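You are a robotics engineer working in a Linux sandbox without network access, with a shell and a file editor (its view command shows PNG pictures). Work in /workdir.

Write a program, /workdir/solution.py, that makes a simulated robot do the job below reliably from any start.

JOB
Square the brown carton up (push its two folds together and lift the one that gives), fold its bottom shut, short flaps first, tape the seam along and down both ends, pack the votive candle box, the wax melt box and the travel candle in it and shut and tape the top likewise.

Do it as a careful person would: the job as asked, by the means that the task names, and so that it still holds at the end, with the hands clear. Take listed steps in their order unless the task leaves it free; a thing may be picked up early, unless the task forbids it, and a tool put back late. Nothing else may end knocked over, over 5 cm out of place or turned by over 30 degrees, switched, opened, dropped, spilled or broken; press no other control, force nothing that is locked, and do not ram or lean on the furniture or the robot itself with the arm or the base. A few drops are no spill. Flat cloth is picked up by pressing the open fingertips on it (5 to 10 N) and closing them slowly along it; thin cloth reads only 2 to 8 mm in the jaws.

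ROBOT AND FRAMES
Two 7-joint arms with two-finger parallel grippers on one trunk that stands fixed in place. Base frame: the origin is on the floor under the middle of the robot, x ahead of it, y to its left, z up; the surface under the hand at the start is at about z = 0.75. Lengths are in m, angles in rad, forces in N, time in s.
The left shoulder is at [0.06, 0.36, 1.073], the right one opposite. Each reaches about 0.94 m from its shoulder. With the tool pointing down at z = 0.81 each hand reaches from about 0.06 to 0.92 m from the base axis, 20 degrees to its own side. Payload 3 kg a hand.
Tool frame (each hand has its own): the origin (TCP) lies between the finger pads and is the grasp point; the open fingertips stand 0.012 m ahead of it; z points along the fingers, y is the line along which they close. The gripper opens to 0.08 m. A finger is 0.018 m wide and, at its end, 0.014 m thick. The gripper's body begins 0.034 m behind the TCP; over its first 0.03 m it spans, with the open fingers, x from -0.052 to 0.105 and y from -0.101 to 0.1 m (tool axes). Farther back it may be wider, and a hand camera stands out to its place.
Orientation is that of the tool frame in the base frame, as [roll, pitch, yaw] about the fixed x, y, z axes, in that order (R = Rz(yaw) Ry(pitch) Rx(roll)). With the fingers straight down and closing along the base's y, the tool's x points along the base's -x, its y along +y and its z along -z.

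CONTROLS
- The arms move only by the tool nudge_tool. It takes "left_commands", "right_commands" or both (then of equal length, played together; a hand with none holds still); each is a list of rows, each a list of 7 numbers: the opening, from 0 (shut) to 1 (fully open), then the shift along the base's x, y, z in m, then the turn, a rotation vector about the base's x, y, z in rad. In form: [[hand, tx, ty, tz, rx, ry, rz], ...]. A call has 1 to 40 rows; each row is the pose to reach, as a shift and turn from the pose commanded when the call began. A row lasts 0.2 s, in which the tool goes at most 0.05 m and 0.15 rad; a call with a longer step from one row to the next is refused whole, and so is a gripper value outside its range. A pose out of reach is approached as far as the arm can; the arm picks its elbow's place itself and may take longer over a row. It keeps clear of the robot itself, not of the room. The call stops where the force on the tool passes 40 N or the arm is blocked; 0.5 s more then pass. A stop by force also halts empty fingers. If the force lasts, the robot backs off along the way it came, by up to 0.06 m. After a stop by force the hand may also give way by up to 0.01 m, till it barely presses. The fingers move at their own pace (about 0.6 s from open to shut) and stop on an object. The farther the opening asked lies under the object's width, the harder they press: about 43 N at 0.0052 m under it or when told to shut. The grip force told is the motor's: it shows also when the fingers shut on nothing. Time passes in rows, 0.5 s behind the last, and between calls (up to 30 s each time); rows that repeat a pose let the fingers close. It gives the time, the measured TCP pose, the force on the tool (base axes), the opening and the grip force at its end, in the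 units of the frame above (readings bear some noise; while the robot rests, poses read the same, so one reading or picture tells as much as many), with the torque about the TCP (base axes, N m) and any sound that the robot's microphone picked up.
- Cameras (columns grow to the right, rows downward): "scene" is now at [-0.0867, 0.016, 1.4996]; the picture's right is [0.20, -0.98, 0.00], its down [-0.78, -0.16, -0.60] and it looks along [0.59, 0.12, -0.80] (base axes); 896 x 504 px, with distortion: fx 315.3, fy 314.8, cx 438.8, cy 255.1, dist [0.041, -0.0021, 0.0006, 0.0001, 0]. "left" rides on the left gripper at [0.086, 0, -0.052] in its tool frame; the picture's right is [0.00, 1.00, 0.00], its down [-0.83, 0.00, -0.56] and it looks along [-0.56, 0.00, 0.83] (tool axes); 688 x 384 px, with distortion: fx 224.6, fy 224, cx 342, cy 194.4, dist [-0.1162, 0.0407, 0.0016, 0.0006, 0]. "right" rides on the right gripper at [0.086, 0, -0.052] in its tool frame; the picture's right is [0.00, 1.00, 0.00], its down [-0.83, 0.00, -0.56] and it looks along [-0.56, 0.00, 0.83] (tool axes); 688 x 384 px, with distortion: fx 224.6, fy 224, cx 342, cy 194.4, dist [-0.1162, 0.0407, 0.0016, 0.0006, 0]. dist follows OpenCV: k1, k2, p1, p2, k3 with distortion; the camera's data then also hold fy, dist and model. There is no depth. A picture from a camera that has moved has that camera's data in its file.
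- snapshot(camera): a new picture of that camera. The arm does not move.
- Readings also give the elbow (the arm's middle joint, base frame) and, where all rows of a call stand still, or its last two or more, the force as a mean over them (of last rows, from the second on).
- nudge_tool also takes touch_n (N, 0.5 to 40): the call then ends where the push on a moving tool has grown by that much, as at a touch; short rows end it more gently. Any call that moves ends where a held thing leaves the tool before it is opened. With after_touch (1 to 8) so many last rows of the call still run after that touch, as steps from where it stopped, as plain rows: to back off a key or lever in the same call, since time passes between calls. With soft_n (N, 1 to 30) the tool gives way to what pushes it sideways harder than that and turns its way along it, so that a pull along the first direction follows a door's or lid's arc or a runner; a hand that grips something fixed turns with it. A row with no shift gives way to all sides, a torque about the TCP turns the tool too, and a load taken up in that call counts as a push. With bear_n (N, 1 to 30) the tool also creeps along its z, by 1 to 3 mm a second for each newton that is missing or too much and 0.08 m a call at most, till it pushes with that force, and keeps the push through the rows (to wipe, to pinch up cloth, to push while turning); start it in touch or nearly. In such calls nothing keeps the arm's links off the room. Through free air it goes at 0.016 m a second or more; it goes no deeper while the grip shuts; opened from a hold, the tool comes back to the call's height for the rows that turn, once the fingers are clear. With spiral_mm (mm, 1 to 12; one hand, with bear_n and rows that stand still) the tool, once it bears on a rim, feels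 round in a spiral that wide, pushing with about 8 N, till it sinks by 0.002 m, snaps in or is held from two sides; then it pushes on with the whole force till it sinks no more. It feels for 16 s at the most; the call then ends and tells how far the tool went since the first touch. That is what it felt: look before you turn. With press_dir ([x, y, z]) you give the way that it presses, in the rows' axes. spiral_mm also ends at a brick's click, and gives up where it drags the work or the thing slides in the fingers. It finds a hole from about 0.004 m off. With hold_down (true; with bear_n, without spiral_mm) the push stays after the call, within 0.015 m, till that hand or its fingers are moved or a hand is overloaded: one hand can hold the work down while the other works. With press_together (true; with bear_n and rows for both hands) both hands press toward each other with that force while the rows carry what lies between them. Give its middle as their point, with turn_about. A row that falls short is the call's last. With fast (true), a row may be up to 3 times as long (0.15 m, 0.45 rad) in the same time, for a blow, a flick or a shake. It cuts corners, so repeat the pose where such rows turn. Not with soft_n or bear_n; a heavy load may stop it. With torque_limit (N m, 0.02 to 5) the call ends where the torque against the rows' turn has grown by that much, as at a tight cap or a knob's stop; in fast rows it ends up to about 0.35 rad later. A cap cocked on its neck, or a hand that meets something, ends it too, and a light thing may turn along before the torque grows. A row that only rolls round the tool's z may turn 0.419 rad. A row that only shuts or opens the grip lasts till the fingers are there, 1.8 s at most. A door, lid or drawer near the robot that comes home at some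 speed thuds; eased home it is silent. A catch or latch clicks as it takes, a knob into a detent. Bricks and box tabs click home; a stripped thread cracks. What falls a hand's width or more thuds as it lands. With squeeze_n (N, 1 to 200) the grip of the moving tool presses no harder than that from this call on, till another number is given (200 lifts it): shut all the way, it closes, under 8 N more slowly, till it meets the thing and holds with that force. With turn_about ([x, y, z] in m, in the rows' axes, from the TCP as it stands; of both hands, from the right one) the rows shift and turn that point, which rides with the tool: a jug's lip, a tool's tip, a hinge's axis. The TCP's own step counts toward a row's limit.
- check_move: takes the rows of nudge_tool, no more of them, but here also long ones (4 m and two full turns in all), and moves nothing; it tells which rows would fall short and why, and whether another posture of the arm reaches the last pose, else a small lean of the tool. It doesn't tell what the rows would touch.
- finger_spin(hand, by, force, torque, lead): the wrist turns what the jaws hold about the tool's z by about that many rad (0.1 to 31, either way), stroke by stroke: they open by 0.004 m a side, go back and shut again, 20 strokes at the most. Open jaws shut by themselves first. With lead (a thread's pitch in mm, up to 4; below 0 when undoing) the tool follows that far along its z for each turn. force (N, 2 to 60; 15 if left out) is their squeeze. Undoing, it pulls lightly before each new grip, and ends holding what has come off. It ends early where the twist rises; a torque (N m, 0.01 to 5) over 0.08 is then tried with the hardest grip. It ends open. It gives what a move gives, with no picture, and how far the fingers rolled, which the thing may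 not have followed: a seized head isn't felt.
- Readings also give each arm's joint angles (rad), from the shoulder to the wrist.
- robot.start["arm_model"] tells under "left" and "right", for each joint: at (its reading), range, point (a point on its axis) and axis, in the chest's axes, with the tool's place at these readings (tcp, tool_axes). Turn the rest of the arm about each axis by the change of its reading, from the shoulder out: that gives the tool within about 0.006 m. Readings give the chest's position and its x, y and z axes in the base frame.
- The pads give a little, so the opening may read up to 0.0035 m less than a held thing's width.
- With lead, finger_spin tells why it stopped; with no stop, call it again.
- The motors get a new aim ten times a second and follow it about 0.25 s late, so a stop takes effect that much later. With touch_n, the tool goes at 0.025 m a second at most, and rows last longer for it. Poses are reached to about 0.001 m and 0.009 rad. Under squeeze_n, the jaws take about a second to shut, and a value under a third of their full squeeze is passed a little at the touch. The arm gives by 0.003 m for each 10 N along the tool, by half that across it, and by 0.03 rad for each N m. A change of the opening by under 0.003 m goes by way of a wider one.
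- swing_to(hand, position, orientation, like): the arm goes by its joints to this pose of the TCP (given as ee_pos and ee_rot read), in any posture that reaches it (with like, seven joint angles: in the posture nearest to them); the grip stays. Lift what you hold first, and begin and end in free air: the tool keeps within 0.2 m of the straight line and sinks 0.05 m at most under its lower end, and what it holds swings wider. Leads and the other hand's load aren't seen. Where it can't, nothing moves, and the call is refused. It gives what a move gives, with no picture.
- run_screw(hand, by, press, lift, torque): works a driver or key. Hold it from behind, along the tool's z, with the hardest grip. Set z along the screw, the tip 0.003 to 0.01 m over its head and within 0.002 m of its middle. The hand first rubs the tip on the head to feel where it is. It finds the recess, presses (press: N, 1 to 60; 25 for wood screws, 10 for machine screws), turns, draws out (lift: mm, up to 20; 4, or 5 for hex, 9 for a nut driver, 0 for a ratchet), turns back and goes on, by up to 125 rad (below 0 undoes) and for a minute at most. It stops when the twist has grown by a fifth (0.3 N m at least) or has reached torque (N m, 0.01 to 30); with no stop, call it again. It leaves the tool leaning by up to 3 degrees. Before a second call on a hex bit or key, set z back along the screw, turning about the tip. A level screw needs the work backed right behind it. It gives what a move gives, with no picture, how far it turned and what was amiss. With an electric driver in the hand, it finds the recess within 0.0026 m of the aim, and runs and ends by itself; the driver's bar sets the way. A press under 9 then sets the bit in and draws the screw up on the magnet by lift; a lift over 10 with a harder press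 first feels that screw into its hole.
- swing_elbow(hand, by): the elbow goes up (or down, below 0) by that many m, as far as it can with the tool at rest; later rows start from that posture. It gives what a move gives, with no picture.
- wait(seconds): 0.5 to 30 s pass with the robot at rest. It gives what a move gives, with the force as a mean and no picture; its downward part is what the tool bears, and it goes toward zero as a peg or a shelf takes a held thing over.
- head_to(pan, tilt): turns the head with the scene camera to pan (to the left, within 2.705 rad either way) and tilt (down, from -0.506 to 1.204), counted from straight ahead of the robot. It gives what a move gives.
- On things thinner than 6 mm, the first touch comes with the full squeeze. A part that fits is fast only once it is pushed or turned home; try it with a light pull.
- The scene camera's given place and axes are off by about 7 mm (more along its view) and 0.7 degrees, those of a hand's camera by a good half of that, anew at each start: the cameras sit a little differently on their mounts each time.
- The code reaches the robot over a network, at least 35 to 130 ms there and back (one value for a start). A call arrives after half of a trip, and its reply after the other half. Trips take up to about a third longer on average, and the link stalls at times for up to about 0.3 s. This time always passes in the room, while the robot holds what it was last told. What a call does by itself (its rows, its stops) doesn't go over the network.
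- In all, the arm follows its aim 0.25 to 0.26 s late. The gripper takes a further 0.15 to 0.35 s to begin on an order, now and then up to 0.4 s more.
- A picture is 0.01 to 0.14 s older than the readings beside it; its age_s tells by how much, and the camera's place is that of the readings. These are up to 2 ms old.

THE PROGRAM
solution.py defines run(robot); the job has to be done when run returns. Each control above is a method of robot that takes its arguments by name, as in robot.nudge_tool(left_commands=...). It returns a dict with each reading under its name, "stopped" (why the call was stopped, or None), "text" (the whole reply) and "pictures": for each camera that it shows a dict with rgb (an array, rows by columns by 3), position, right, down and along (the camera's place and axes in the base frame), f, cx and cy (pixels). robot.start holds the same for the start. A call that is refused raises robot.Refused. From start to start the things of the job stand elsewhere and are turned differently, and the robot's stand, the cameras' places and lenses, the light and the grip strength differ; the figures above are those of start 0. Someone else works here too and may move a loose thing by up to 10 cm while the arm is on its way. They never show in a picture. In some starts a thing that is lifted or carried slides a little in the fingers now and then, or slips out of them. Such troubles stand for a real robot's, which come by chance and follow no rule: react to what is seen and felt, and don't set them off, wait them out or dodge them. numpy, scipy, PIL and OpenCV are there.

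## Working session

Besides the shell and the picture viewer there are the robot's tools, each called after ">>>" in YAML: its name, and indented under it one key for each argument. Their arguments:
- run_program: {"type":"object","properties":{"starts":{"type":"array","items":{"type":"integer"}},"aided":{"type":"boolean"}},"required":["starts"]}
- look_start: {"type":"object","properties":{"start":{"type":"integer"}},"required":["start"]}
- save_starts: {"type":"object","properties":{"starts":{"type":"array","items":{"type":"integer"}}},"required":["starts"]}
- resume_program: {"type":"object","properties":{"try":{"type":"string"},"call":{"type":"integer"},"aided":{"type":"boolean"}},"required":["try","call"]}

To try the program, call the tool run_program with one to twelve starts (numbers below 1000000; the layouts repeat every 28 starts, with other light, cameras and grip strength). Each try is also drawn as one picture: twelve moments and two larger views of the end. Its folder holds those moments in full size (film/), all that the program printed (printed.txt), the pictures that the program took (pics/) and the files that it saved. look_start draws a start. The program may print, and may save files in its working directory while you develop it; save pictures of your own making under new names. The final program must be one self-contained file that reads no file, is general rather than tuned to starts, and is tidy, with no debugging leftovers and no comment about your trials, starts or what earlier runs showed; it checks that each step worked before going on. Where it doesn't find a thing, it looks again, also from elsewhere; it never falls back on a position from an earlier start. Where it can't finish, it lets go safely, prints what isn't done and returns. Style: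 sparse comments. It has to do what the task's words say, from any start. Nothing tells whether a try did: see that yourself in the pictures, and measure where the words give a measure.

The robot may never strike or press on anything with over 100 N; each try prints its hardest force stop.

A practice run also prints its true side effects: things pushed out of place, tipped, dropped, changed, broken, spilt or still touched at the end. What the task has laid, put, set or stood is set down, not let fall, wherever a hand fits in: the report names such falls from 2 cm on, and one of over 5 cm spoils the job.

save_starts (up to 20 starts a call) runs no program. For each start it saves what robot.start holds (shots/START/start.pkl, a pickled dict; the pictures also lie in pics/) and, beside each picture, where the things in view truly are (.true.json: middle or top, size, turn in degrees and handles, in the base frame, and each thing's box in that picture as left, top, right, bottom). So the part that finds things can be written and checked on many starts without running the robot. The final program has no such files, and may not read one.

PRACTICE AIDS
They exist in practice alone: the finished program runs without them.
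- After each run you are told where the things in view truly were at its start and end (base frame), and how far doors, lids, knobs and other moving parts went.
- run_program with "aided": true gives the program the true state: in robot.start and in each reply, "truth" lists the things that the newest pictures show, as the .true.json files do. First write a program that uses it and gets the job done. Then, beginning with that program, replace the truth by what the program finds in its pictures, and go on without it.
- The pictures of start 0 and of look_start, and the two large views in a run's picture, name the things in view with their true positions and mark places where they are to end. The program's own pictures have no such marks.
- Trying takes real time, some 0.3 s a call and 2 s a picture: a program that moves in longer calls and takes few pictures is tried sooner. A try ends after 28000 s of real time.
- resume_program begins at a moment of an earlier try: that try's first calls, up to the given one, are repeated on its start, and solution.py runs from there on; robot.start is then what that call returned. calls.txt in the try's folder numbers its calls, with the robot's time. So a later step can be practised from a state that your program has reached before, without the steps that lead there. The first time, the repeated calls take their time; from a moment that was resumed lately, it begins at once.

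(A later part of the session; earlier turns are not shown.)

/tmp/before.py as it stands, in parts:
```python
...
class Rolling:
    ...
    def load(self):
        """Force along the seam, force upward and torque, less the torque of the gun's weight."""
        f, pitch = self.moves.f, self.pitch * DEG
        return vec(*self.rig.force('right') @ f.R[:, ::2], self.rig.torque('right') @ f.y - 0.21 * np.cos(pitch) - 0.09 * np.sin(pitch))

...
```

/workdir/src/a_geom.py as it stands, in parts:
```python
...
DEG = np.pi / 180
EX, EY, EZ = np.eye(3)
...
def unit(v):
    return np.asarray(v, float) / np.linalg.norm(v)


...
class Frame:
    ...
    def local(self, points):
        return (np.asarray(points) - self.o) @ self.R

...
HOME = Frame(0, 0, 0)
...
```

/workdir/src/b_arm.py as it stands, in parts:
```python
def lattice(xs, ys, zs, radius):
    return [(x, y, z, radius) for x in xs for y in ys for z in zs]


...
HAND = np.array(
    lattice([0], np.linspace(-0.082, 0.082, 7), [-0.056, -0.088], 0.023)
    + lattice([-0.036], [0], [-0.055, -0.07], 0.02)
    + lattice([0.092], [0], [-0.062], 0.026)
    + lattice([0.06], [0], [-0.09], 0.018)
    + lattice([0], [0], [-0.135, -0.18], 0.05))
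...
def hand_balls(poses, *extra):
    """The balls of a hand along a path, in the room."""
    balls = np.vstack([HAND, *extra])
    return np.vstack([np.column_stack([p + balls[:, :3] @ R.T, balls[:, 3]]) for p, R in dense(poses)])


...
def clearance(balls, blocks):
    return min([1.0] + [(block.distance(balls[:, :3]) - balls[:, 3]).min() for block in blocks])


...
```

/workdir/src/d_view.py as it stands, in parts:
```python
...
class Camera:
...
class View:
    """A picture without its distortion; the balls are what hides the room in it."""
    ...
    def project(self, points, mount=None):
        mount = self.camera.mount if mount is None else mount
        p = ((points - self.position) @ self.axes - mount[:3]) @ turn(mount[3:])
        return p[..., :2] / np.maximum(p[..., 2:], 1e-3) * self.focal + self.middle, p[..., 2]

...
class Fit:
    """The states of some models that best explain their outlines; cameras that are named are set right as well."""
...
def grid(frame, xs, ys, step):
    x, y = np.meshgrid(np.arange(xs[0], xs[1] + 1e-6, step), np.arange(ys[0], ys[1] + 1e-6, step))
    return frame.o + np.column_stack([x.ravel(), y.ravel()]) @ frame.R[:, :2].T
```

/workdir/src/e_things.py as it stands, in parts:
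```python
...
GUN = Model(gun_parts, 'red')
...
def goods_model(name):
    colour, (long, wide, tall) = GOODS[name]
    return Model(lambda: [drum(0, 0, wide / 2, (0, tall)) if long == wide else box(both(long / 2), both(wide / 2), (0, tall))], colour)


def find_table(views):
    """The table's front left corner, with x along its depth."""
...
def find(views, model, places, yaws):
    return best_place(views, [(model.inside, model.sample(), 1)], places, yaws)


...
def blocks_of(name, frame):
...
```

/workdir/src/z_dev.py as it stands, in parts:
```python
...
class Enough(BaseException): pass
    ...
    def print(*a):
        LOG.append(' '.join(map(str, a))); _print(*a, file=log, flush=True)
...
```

```bash
cd /workdir; cp solution.py final_076.py; cp -r src src_076; ls runs/076_start102 runs/076_start102/film; ls runs/076_start102/pics | wc -l; head -c 600 runs/076_start102/calls.txt; cat pp.py; cat sheet.py; grep -n -i "stop" runs/076_start102/calls.txt | cut -c1-220 | head -30
```

```text
runs/076_start102:
calls.txt
film
film.png
pics
printed.txt
solution.py

runs/076_start102/film:
00_0s.png
01_98s.png
02_198s.png
03_356s.png
04_504s.png
05_647s.png
06_734s.png
07_794s.png
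08_840s.png
09_916s.png
10_1036s.png
11_1108s.png
316
1 5.5 s nudge_tool
2 8.6 s nudge_tool
3 8.6 s snapshot
4 8.8 s snapshot
5 8.8 s snapshot
6 41.4 s swing_to
7 42.2 s nudge_tool
8 42.3 s snapshot
9 42.4 s snapshot
10 43.8 s nudge_tool
11 46.0 s nudge_tool
12 47.9 s nudge_tool
13 48.9 s nudge_tool
14 50.9 s nudge_tool
15 54.8 s nudge_tool
16 56.5 s nudge_tool
17 57.7 s nudge_tool
18 59.3 s nudge_tool
19 59.4 s snapshot
20 59.5 s snapshot
21 61.7 s swing_to
22 63.6 s swing_to
23 64.4 s nudge_tool
24 64.5 s snapshot
25 64.6 s snapshot
26 66.1 s nudge_tool
27 68.2 s nudge_tool
28 70.1 s nudge_tool
29 71.1 s nudge_tool
30 72.3 s nudge_tool
31 73.9 # pp.py TRY T0 T1 [camera]: pictures taken between two robot times
import sys,glob,json,re
t,a,b=sys.argv[1],float(sys.argv[2]),float(sys.argv[3]); cam=sys.argv[4:] 
snaps=[float(l.split()[1]) for l in open(f'runs/{t}/calls.txt') if 'snapshot' in l]
files=sorted((f for f in glob.glob(f'runs/{t}/pics/*.png') if not f.split('/')[-1].startswith('000_')),key=lambda f:int(f.split('/')[-1].split('_')[0]))
snaps=snaps[len(snaps)-len(files):]
print(*[f for f,s in zip(files,snaps) if a<=s<=b and (not cam or any(c in f.split('/')[-1] for c in cam))])
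import sys, cv2, numpy as np
def sheet(files, out, cols=3, scale=1.0, labels=None):
    ims=[cv2.imread(f) if isinstance(f,str) else f for f in files]
    h=max(i.shape[0] for i in ims); w=max(i.shape[1] for i in ims)
    rows=(len(ims)+cols-1)//cols
    S=np.zeros((rows*h,cols*w,3),np.uint8)
    for k,i in enumerate(ims):
        r,c=divmod(k,cols); S[r*h:r*h+i.shape[0],c*w:c*w+i.shape[1]]=i
        lab=labels[k] if labels else (files[k][-30:] if isinstance(files[k],str) else str(k))
        cv2.putText(S,lab,(c*w+4,r*h+18),0,0.55,(0,255,255),2)
    if scale!=1: S=cv2.resize(S,None,fx=scale,fy=scale,interpolation=cv2.INTER_AREA if scale<1 else cv2.INTER_CUBIC)
    cv2.imwrite(out,S)
if __name__=='__main__':
    sheet(sys.argv[4:],sys.argv[1],int(sys.argv[2]),float(sys.argv[3]))
```

View /workdir/runs/076_start102/film.png

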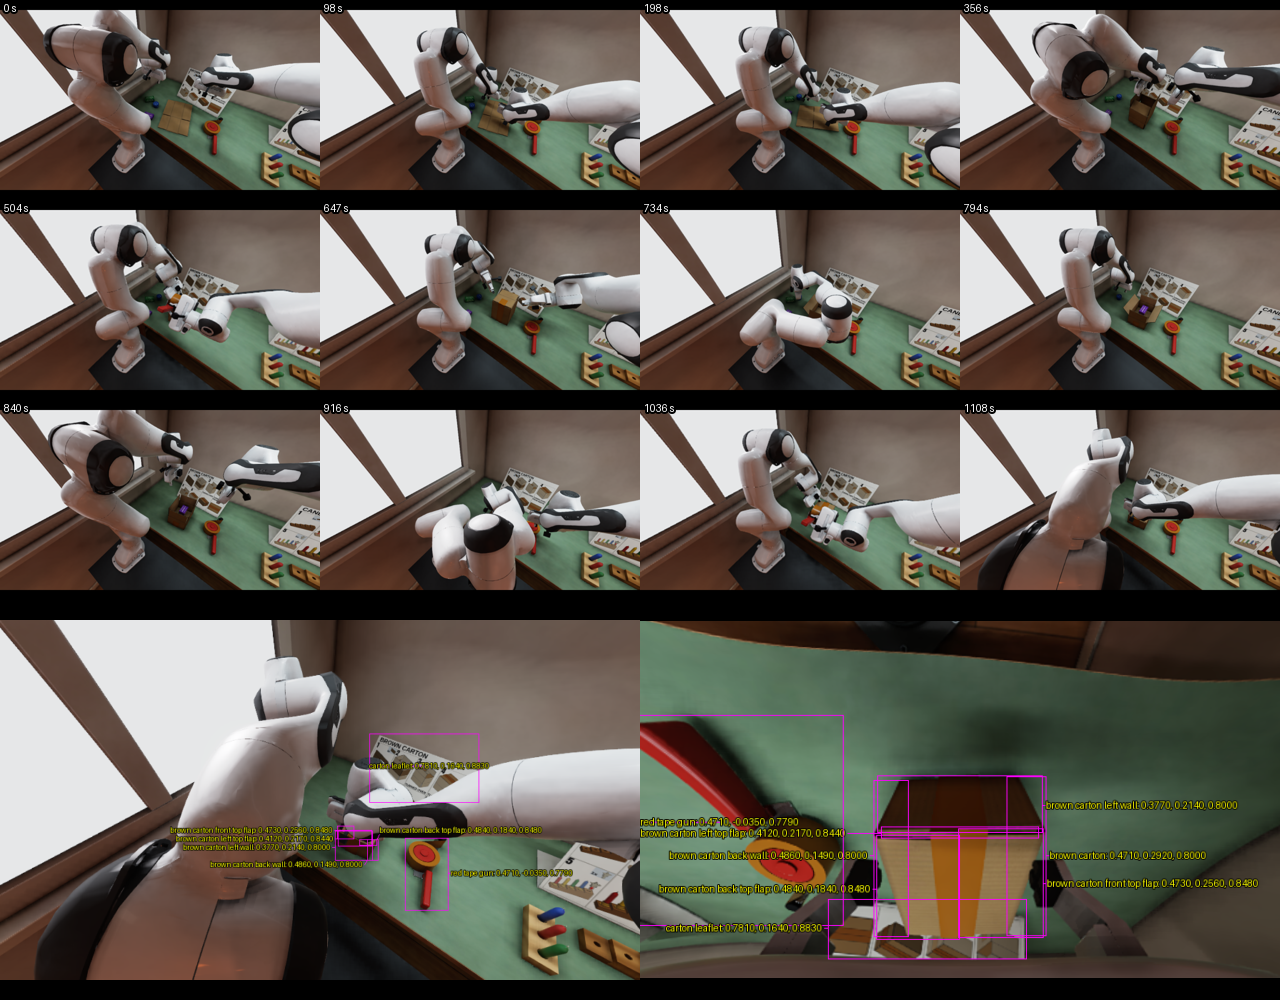

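```bash
cd /workdir && awk '$2>690 && $2<850' runs/076_start102/calls.txt | awk '{printf "%s:%s:%s ", $1,$2,substr($4,1,7)}'; echo; python pp.py 076_start102 715 850 | sed 's#runs/076_start102/pics/##g'
```

```text
435:691.5:swing_t 436:692.3:nudge_t 437:692.3:snapsho 438:692.4:snapsho 439:694.5:nudge_t 440:696.7:nudge_t 441:698.6:nudge_t 442:699.6:nudge_t 443:700.7:nudge_t 444:701.5:nudge_t 445:702.6:wait 446:703.8:nudge_t 447:704.8:nudge_t 448:705.8:nudge_t 449:706.8:nudge_t 450:707.7:nudge_t 451:708.8:wait 452:709.8:nudge_t 453:710.7:nudge_t 454:711.7:nudge_t 455:712.6:nudge_t 456:713.7:wait 457:714.8:nudge_t 458:715.7:nudge_t 459:716.5:nudge_t 460:718.5:nudge_t 461:721.4:nudge_t 462:721.5:snapsho 463:721.6:snapsho 464:721.7:snapsho 465:725.9:nudge_t 466:726.0:snapsho 467:726.1:snapsho 468:730.4:nudge_t 469:733.8:nudge_t 470:733.9:snapsho 471:734.0:snapsho 472:735.8:nudge_t 473:738.0:nudge_t 474:739.7:nudge_t 475:740.7:nudge_t 476:743.1:nudge_t 477:747.1:nudge_t 478:747.2:snapsho 479:749.0:nudge_t 480:750.4:nudge_t 481:751.2:nudge_t 482:752.0:nudge_t 483:752.7:nudge_t 484:755.2:nudge_t 485:757.2:nudge_t 486:757.3:snapsho 487:764.3:nudge_t 488:764.4:snapsho 489:764.5:snapsho 490:766.0:nudge_t 491:768.2:nudge_t 492:770.1:nudge_t 493:771.0:nudge_t 494:773.0:nudge_t 495:778.2:nudge_t 496:778.3:snapsho 497:780.0:nudge_t 498:781.3:nudge_t 499:782.1:nudge_t 500:782.9:nudge_t 501:783.7:nudge_t 502:786.1:nudge_t 503:788.1:nudge_t 504:788.2:snapsho 505:789.9:nudge_t 506:791.7:swing_t 507:793.4:swing_t 508:794.2:nudge_t 509:794.2:snapsho 510:794.4:snapsho 511:796.0:nudge_t 512:798.2:nudge_t 513:800.1:nudge_t 514:801.1:nudge_t 515:803.1:nudge_t 516:808.3:nudge_t 517:808.4:snapsho 518:810.2:nudge_t 519:811.7:nudge_t 520:812.4:nudge_t 521:813.2:nudge_t 522:814.0:nudge_t 523:815.9:nudge_t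 524:817.9:nudge_t 525:818.0:snapsho 526:821.1:nudge_t 527:823.7:nudge_t 528:823.8:snapsho 529:823.9:snapsho 530:824.0:snapsho 531:826.2:nudge_t 532:827.6:nudge_t 533:827.7:snapsho 534:827.8:snapsho 535:827.9:snapsho 536:829.4:nudge_t 537:832.4:nudge_t 538:834.8:nudge_t 539:836.8:nudge_t 540:838.2:nudge_t 541:839.6:nudge_t 542:839.7:snapsho 543:839.9:snapsho 544:840.0:snapsho 545:841.8:nudge_t 546:841.9:snapsho 547:842.0:snapsho 548:843.2:nudge_t 549:844.4:nudge_t 550:848.8:nudge_t 
495_scene.png 496_left.png 497_right.png 499_left.png 500_scene.png 503_left.png 504_scene.png 511_scene.png 519_left.png 521_left.png 522_scene.png 529_scene.png 537_left.png 542_left.png 543_scene.png 550_scene.png 558_left.png 561_scene.png 562_left.png 563_right.png 566_scene.png 567_left.png 568_right.png 575_scene.png 576_left.png 577_right.png 579_scene.png 580_right.png
```

```bash
cd /workdir && awk '$2>640 && $2<692' runs/076_start102/calls.txt | awk '{printf "%s:%s:%s ", $1,$2,substr($4,1,9)}'; python sheet.py v/a.png 2 0.8 $(python pp.py 076_start102 692 735)
```

```text
403:641.3:nudge_too 404:645.7:swing_to 405:646.5:nudge_too 406:646.6:snapshot 407:646.7:snapshot 408:646.8:snapshot 409:648.9:nudge_too 410:649.6:nudge_too 411:650.4:nudge_too 412:655.2:nudge_too 413:656.6:nudge_too 414:658.0:nudge_too 415:659.2:nudge_too 416:663.8:nudge_too 417:668.7:nudge_too 418:668.8:snapshot 419:668.9:snapshot 420:669.0:snapshot 421:671.0:nudge_too 422:672.4:nudge_too 423:672.5:snapshot 424:672.6:snapshot 425:672.7:snapshot 426:674.2:nudge_too 427:678.2:nudge_too 428:681.1:nudge_too 429:682.4:nudge_too 430:683.8:nudge_too 431:683.8:snapshot 432:684.1:snapshot 433:684.2:snapshot 434:688.4:nudge_too 435:691.5:swing_to 
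```

View /workdir/v/a.png

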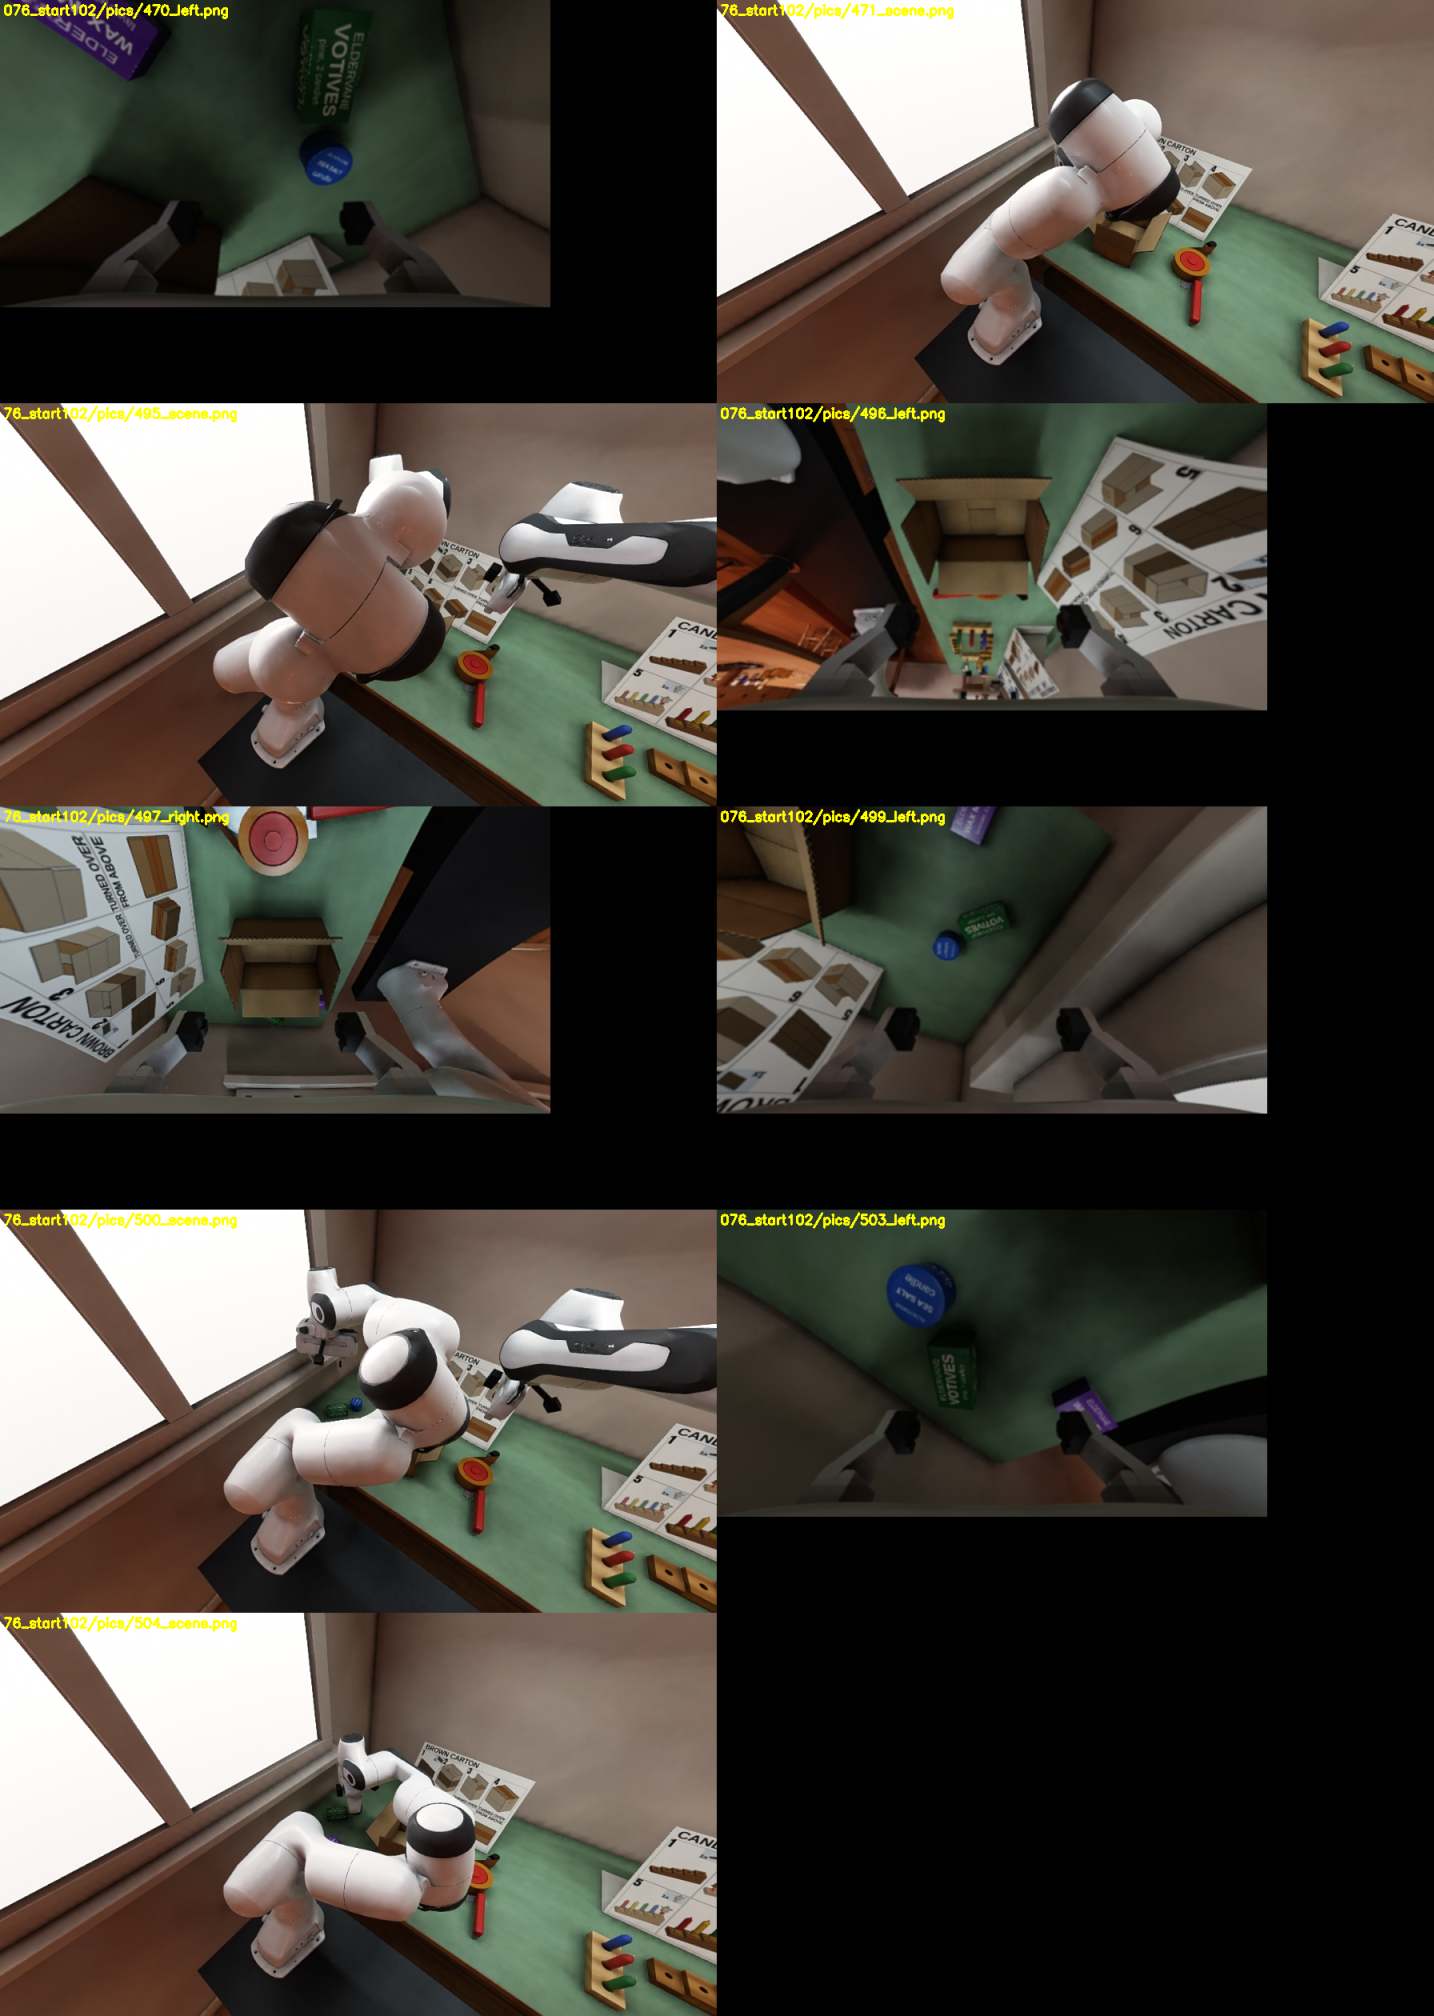

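```bash
cd /workdir && cat runs/076_start102/pics/499_left.json | tr -d ' \n' | head -c 700; echo; cat > t14.py <<'E'
import json, sys, numpy as np, cv2
from final_076 import *
def pic(p):
    j=json.load(open(p[:-4]+'.json')); j['rgb']=cv2.imread(p)[...,::-1]; return j
def tool(j):
    A=np.column_stack([j['right'],j['down'],j['along']]); B=np.column_stack([[0,1,0],unit([-0.83,0,-0.56]),unit([-0.56,0,0.83])])
    R=A@B.T; return np.array(j['position'])-R@[0.086,0,-0.052],R
if __name__=='__main__':
  d='runs/076_start102/pics/'; out=[]
  for h,s in (('499_left','500_scene'),('503_left','504_scene'),('497_right','495_scene')):
    p,R=tool(pic(d+h+'.png')); v=View(Camera('scene'),pic(d+s+'.png')); c=v.project(p-0.09*R[:,2])[0]; k=4
    im=cv2.warpAffine(np.clip(v.rgb,0,255).astype(np.uint8)[...,::-1],np.array([[k,0,240-k*c[0]],[0,k,240-k*c[1]]]),(480,480),flags=cv2.INTER_CUBIC)
    for b in HAND:
        a,z=v.project(p+R@b[:3]); cv2.circle(im,tuple(((a-c)*k+240).astype(int)),int(k*v.focal[0]*b[3]/z),(0,0,255) if b[1]>0.08 else (0,255,0),1)
    out.append(im); print(p,R[:,1])
  cv2.imwrite('v/a.png',np.hstack(out))
E
python t14.py
```

```text
{"position":[0.355,0.5039,1.1004],"right":[-0.438,0.899,0.0042],"down":[0.7455,0.3606,0.5606],"along":[0.5024,0.2486,-0.8281],"f":224.6,"cx":342.0,"cy":194.4,"fy":224.0,"dist":[-0.1162,0.0407,0.0016,0.0006,0],"model":"radial","age_s":0.05}
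[0.43228745 0.54179377 1.04853366] [-0.438   0.899   0.0042]
[0.4830894  0.48208368 0.88523538] [-0.6832 -0.7212 -0.1142]
[0.50461223 0.02915791 1.07875028] [-0.9988 -0.0477  0.003 ]
```

View /workdir/v/a.png

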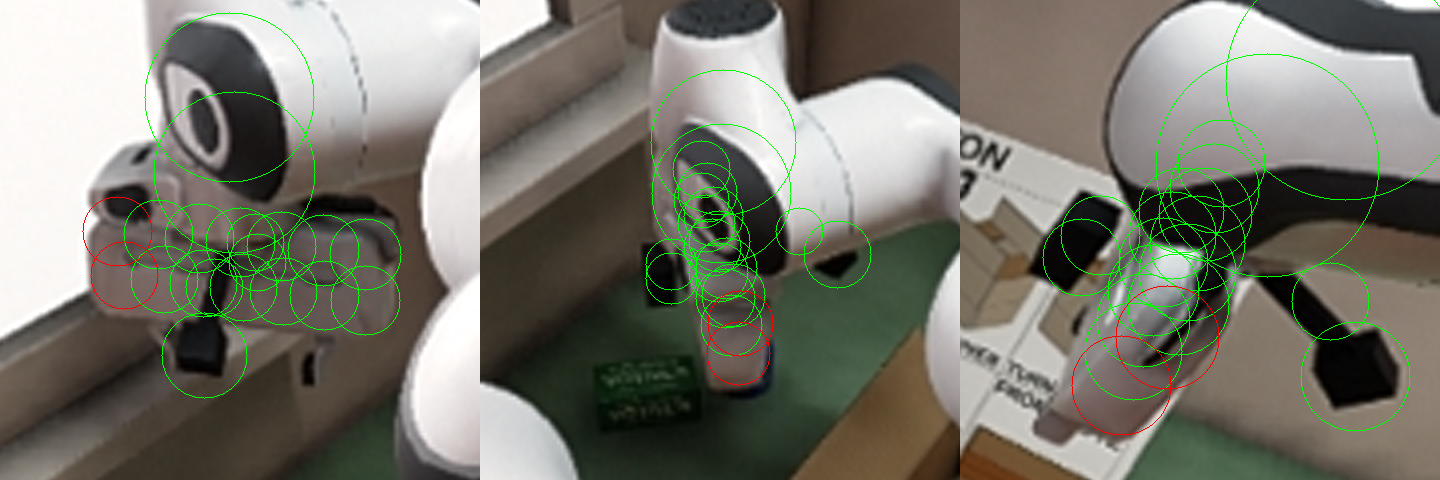

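```bash
cd /workdir && cat > t15.py <<'E'
from t14 import *
import glob
d='runs/076_start102/pics/'
vs=[View(Camera(f.split('_')[-1][:-4]),pic(f)) for f in sorted(glob.glob(d+'00[0-9]_*.png'))]
table=find_table(vs); walls=blocks_of('walls',table); print(table.o,table.yaw)
p,R=tool(pic(d+'470_left.png')); print(table.local(p),table.R.T@R)
v=[View(Camera('left'),pic(d+'470_left.png'))]; v=[View(v[0].camera,pic(d+'470_left.png'))]
f=Fit(v,[goods_model('votive candle box')],[find(v,goods_model('votive candle box'),grid(table,(0,0.5),(-0.4,0),0.01),np.arange(0,180,20)*DEG)[0]]).frame; print(table.local(f.o))
K=np.array(lattice([-0.008,0.008],[0.082],[-0.123],0.02))
for z in (0.035,0.055,0.075,0.085):
    q=f.o+EZ*z
    print(z,[round(clearance(np.column_stack([q+B[:,:3]@R.T,B[:,3]]),walls),3) for B in (HAND,K)])
out=[]
for h,s in (('499_left','500_scene'),('521_left','522_scene'),('542_left','543_scene')):
    p,R=tool(pic(d+h+'.png')); v=View(Camera('scene'),pic(d+s+'.png')); c=v.project(p-0.09*R[:,2])[0]; k=4
    im=cv2.warpAffine(np.clip(v.rgb,0,255).astype(np.uint8)[...,::-1],np.array([[k,0,200-k*c[0]],[0,k,200-k*c[1]]]),(400,400),flags=cv2.INTER_CUBIC)
    for b in K:
        a,z=v.project(p+R@b[:3]); cv2.circle(im,tuple(((a-c)*k+200).astype(int)),int(k*v.focal[0]*b[3]/z),(0,0,255),1)
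    out.append(im)
cv2.imwrite('v/a.png',np.hstack(out))
E
python t15.py; awk '$2>480 && $2<700' runs/076_start103/calls.txt | awk '{printf "%s:%s ", $2,substr($4,1,2)}'
```

```text
[0.24220226 0.68679536 0.75      ] 0.008726646259971648
[ 0.23523911 -0.2040459   0.1336847 ] [[-0.71643218  0.69263603  0.08301125]
 [ 0.69759093  0.71158278  0.08318095]
 [-0.00143221  0.1176     -0.99304747]]
[ 0.23663232 -0.13178835  0.        ]
0.035 [np.float64(0.015), np.float64(0.018)]
0.055 [np.float64(0.013), np.float64(-0.002)]
0.075 [np.float64(0.01), np.float64(-0.022)]
0.085 [np.float64(-0.0), np.float64(-0.024)]
480.3:nu 481.5:nu 486.3:nu 490.9:nu 490.9:sn 491.0:sn 491.1:sn 493.1:nu 494.8:nu 498.0:sw 498.8:nu 498.8:sn 498.9:sn 499.0:sn 500.4:nu 504.4:nu 507.3:nu 508.5:nu 509.7:nu 509.8:sn 509.9:sn 509.9:sn 513.2:sw 513.9:nu 514.0:sn 514.1:sn 515.9:nu 518.1:nu 520.0:nu 520.9:nu 523.1:nu 526.2:nu 526.2:sn 528.1:nu 529.5:nu 530.3:nu 531.0:nu 531.8:nu 534.7:nu 536.7:nu 536.7:sn 543.4:nu 543.5:sn 543.5:sn 545.4:nu 547.5:nu 549.4:nu 550.3:nu 552.9:nu 555.4:nu 557.1:nu 558.0:nu 559.8:nu 559.8:sn 559.9:sn 562.7:nu 567.9:nu 567.9:sn 568.0:sn 569.6:nu 571.8:nu 573.5:nu 574.4:nu 576.5:nu 577.5:wa 579.5:nu 581.3:nu 583.7:nu 583.7:sn 583.8:sn 583.9:sn 586.2:nu 586.3:sn 586.4:sn 588.1:nu 590.2:nu 591.6:nu 593.1:nu 594.9:nu 594.9:sn 595.0:sn 596.8:wa 599.2:nu 600.0:nu 601.8:nu 601.8:sn 601.9:sn 602.0:sn 612.3:sw 613.0:nu 613.1:sn 613.1:sn 615.2:nu 617.3:nu 619.0:nu 619.9:nu 622.5:nu 625.4:nu 626.5:wa 628.0:nu 631.6:nu 632.4:nu 633.9:nu 638.8:sw 639.6:nu 639.7:sn 639.7:sn 639.8:sn 645.5:nu 645.5:sn 645.6:sn 647.0:nu 649.2:nu 650.9:nu 651.8:nu 653.8:nu 656.9:nu 657.0:sn 658.6:nu 659.9:nu 660.7:nu 661.4:nu 662.2:nu 664.9:nu 666.9:nu 666.9:sn 670.3:nu 670.4:sn 670.5:sn 671.9:nu 674.0:nu 675.7:nu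 676.6:nu 678.6:nu 682.6:nu 682.6:sn 684.4:nu 685.8:nu 686.5:nu 687.3:nu 688.0:nu 690.3:nu 692.3:nu 692.3:sn 695.3:nu 696.2:nu 696.2:sn 696.3:sn 696.4:sn 698.1:nu 699.7:nu 699.8:sn 699.8:sn 699.9:sn 
```

View /workdir/v/a.png

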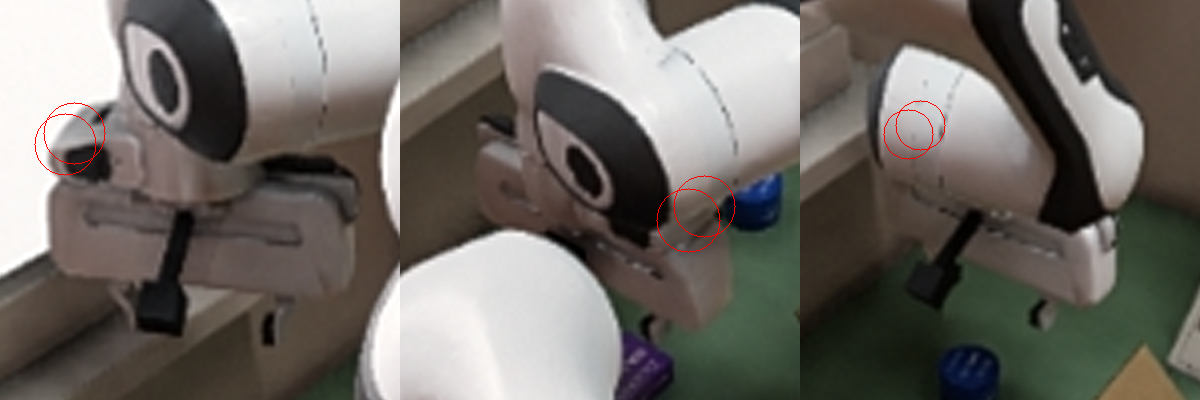

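```bash
cd /workdir && python sheet.py v/a.png 3 0.55 $(python pp.py 076_start103 567 568 left) $(python pp.py 076_start103 594 596 left right) $(python pp.py 076_start103 613 614) $(python pp.py 076_start103 639 646)
```

```text
(no output)
```

View /workdir/v/a.png

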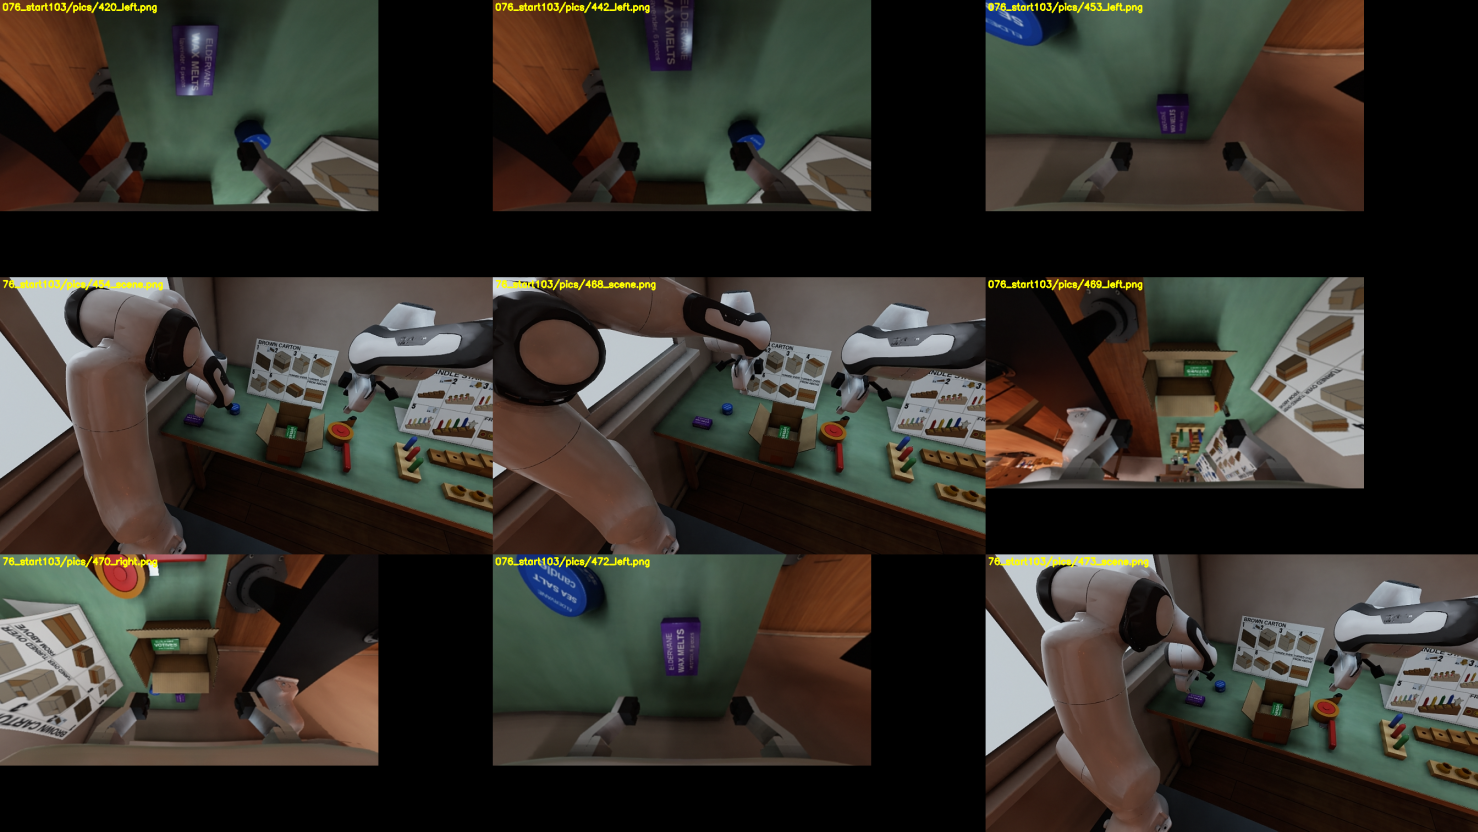

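```bash
cd /workdir && cat > ver.py <<'E'
import sys,glob,json,cv2,numpy as np
rows=[]
for d in sorted(glob.glob(f'runs/{sys.argv[1]}_start*')):
    if sys.argv[2:] and d.split('start')[1] not in sys.argv[2:]: continue
    calls=[l.split()[3] for l in open(d+'/calls.txt')]+['x']
    idx=[i for i,c in enumerate(calls) if c=='snapshot']
    files=sorted((f for f in glob.glob(d+'/pics/*.png') if not f.split('/')[-1].startswith('000_')),key=lambda f:int(f.split('/')[-1].split('_')[0]))
    idx=idx[len(idx)-len(files):]; kind={'b':[],'p':[],'t':[]}
    for i,f in zip(idx,files):
        if 'scene' in f or 'snapshot' in (calls[i-1],calls[i+1]): continue
        j=json.load(open(f[:-4]+'.json')); z=j['position'][2]
        if abs(j['along'][2]+0.83)>0.02 or abs(j['right'][2])>0.03: continue
        if min(abs(z-1.041),abs(z-1.091))<0.0018: kind['b'].append(f)
        elif min(abs(z-0.972),abs(z-1.022))<0.0018: kind['t'].append(f)
        elif abs(z-1.037)<0.002: kind['p'].append(f)
    ims=[]
    for k,n in (('b',2),('p',1),('t',2)):
        for f in ([None]*n+kind[k])[-n:]:
            ims.append(np.zeros((230,260,3),np.uint8) if f is None else (255*(cv2.imread(f)[(40 if k=='p' else 110):,214:474][:230]/255)**0.65).astype(np.uint8))
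    r=np.hstack(ims); cv2.putText(r,d.split('start')[1],(4,24),0,0.9,(0,255,255),2); rows.append(r)
if len(rows)%2: rows.append(0*rows[0])
S=np.vstack([np.hstack([a,np.full((230,14,3),255,np.uint8),b]) for a,b in zip(rows[::2],rows[1::2])])
cv2.imwrite('v/a.png',cv2.resize(S,None,fx=0.58,fy=0.58,interpolation=cv2.INTER_AREA))
E
python ver.py 076
```

```text
(no output)
```

View /workdir/v/a.png

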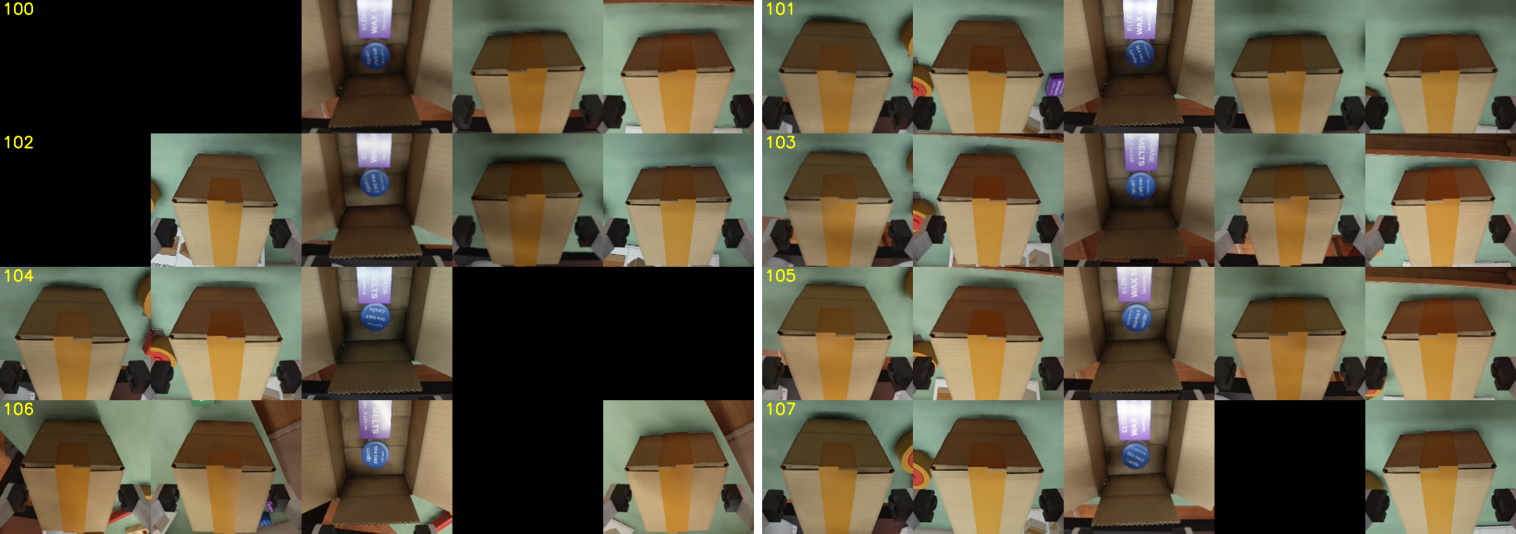

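```bash
cd /workdir && cat > ver.py <<'E'
import sys,glob,json,cv2,numpy as np
rows=[]
for d in sorted(glob.glob(f'runs/{sys.argv[1]}_start*')):
    if sys.argv[2:] and d.split('start')[1] not in sys.argv[2:]: continue
    calls=[l.split()[3] for l in open(d+'/calls.txt')]+['x']
    idx=[i for i,c in enumerate(calls) if c=='snapshot']
    files=sorted((f for f in glob.glob(d+'/pics/*.png') if not f.split('/')[-1].startswith('000_')),key=lambda f:int(f.split('/')[-1].split('_')[0]))
    idx=idx[len(idx)-len(files):]; kind={'b':[],'p':[],'t':[]}; prev=''
    for i,f in zip(idx,files):
        single='snapshot' not in (calls[i-1],calls[i+1]); was,prev=prev,f*single
        if 'scene' in f or not single: continue
        j=json.load(open(f[:-4]+'.json')); z=j['position'][2]
        if 'scene' in was: kind['p'].append(f)
        elif abs(j['along'][2]+0.83)<0.03 and abs(j['right'][2])<0.05 and z>0.95: kind['t' if kind['p'] else 'b'].append(f)
    ims=[]; kind['p']=kind['p'][:1]+kind['p'][-1:]
    for k in 'bpt':
        for f in ([None]*2+kind[k])[-2:]:
            ims.append(np.zeros((230,230,3),np.uint8) if f is None else (255*(cv2.imread(f)[(10 if k=='p' else 125):,229:459][:230]/255)**0.65).astype(np.uint8))
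    r=np.hstack(ims); cv2.putText(r,d.split('start')[1],(4,24),0,0.9,(0,255,255),2); rows.append(r)
if len(rows)%2: rows.append(0*rows[0])
S=np.vstack([np.hstack([a,np.full((230,14,3),255,np.uint8),b]) for a,b in zip(rows[::2],rows[1::2])])
cv2.imwrite('v/a.png',cv2.resize(S,None,fx=0.55,fy=0.55,interpolation=cv2.INTER_AREA))
E
python ver.py 076
```

```text
(no output)
```

View /workdir/v/a.png

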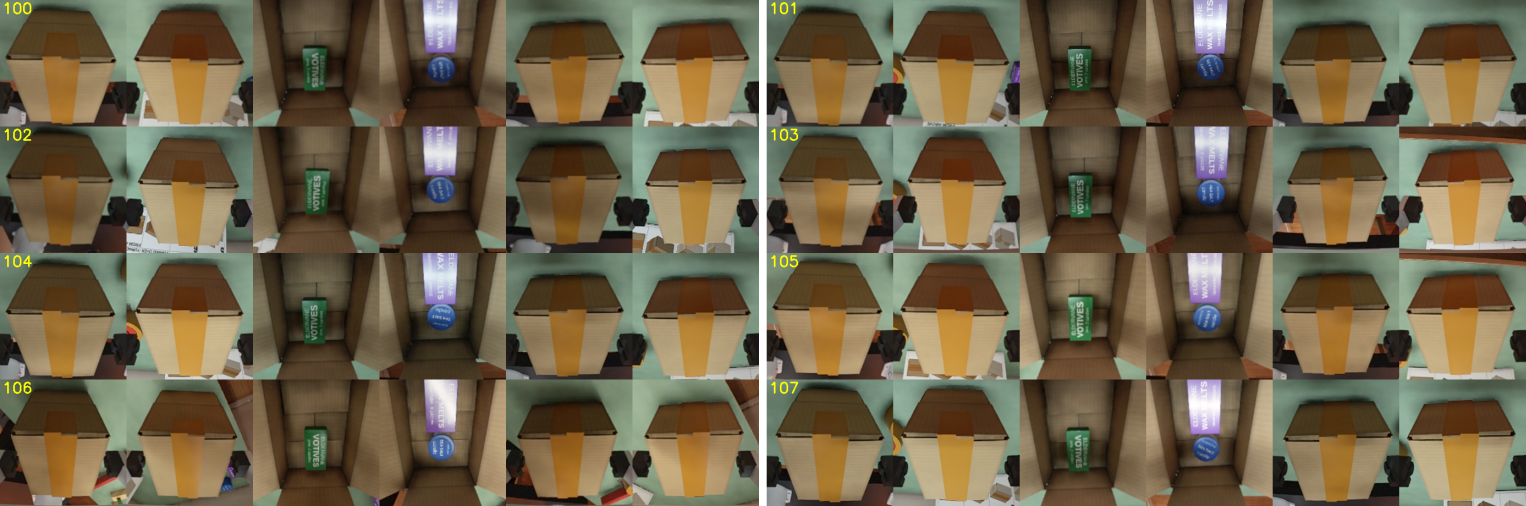

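```bash
cd /workdir && grep -m1 -B6 wait runs/076_start102/calls.txt | tr '\n' ';'; T=$(grep -m1 -B2 wait runs/076_start102/calls.txt | head -1 | cut -d' ' -f2); python sheet.py v/a.png 3 0.6 $(python pp.py 076_start102 $(python -c "print($T-0.5,$T+0.1)"))
```

```text
79 142.2 s nudge_tool;80 145.1 s nudge_tool;81 145.2 s snapshot;82 145.3 s snapshot;83 145.4 s snapshot;84 150.0 s nudge_tool;85 151.1 s wait;
```

View /workdir/v/a.png

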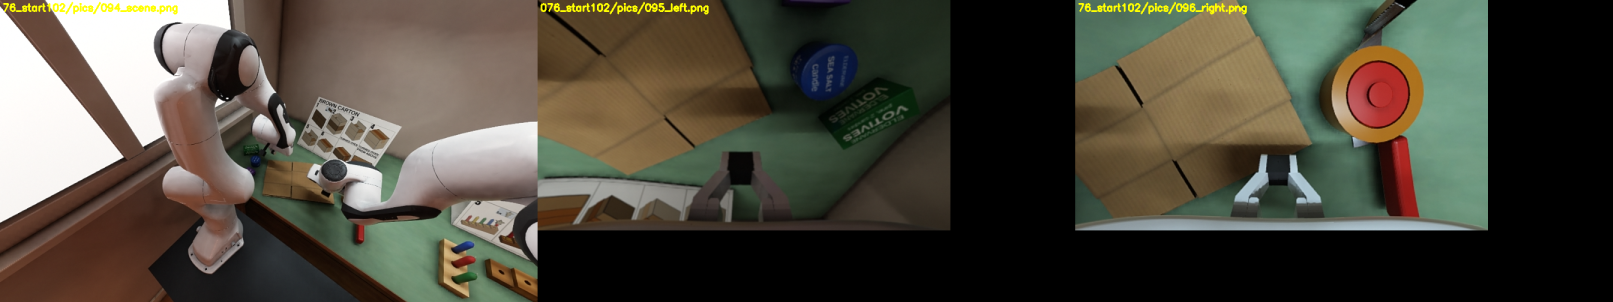

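```bash
cd /workdir && python - <<'E'
from t14 import *
import glob
for f in glob.glob('shots/18/**/*scene*.true.json',recursive=True):
    t=json.load(open(f)); t=t if isinstance(t,list) else list(t.values())[0]
    print([x for x in t if 'gun' in x['name']])
d='runs/076_start102/pics/'
j=pic(d+'096_right.png'); p,R=tool(j); c=Camera('right'); View(c,j); v=[View(c,j)]
f=Fit(v,[GUN],[find(v,GUN,grid(HOME,(0.3,0.6),(-0.2,0.1),0.01),np.arange(0,360,12)*DEG)[0]]).frame
print(f.o,f.yaw/DEG,f.local(p),f.local(p+0.1*R[:,1]-0.034*R[:,2]),f.local(p+R@[0.092,0,-0.062]),R.round(2))
q=p-EZ*0.09; print(clearance(hand_balls([(q,R)]),blocks_of('tape gun',f)))
print(tool(pic(d+'095_left.png')))
E
```

```text
Traceback (most recent call last):
  File "<stdin>", line 5, in <module>
TypeError: 'float' object is not iterable
```

```bash
cd /workdir && python - <<'E'
from t14 import *
import glob
for f in glob.glob('shots/18/**/*scene*.true.json',recursive=True):
    t=json.load(open(f)); t=[v for v in t.values() if isinstance(v,list)][-1]
    print([x for x in t if 'gun' in x['name']])
d='runs/076_start102/pics/'
j=pic(d+'096_right.png'); p,R=tool(j); c=Camera('right'); View(c,j); v=[View(c,j)]
f=Fit(v,[GUN],[find(v,GUN,grid(HOME,(0.3,0.6),(-0.2,0.1),0.01),np.arange(0,360,12)*DEG)[0]]).frame
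print(f.o,f.yaw/DEG,f.local(p),f.local(p+0.1*R[:,1]-0.034*R[:,2]),f.local(p+R@[0.092,0,-0.062]),R.round(2))
q=p-EZ*0.09; print(clearance(hand_balls([(q,R)]),blocks_of('tape gun',f)))
print(tool(pic(d+'095_left.png')))
E
```

```text
[{'name': 'red tape gun', 'centre': [0.472, -0.039, 0.779], 'size': [0.307, 0.125, 0.058], 'yaw': 13.0, 'tilt': 0, 'foot_top_z': [0.75, 0.808], 'handles': [[0.385, -0.077, 0.779]], 'box': [660, 353, 754, 481]}]
[ 0.44922214 -0.05461264  0.75      ] 13.298529868803318 [0.02788704 0.14063552 0.10268614] [-0.01112152  0.04701001  0.13215394] [0.07645987 0.12906478 0.20175694] [[ 0.87  0.    0.49]
 [ 0.   -1.    0.  ]
 [ 0.49 -0.   -0.87]]
0.0031373701874202638
(array([0.46759499, 0.40461423, 0.85868694]), array([[-1.00000477e+00,  1.40000000e-03,  5.66492327e-03],
       [ 1.43820337e-03,  1.00000000e+00,  7.29089207e-04],
       [-5.66492327e-03,  7.00000000e-04, -1.00000477e+00]]))
```

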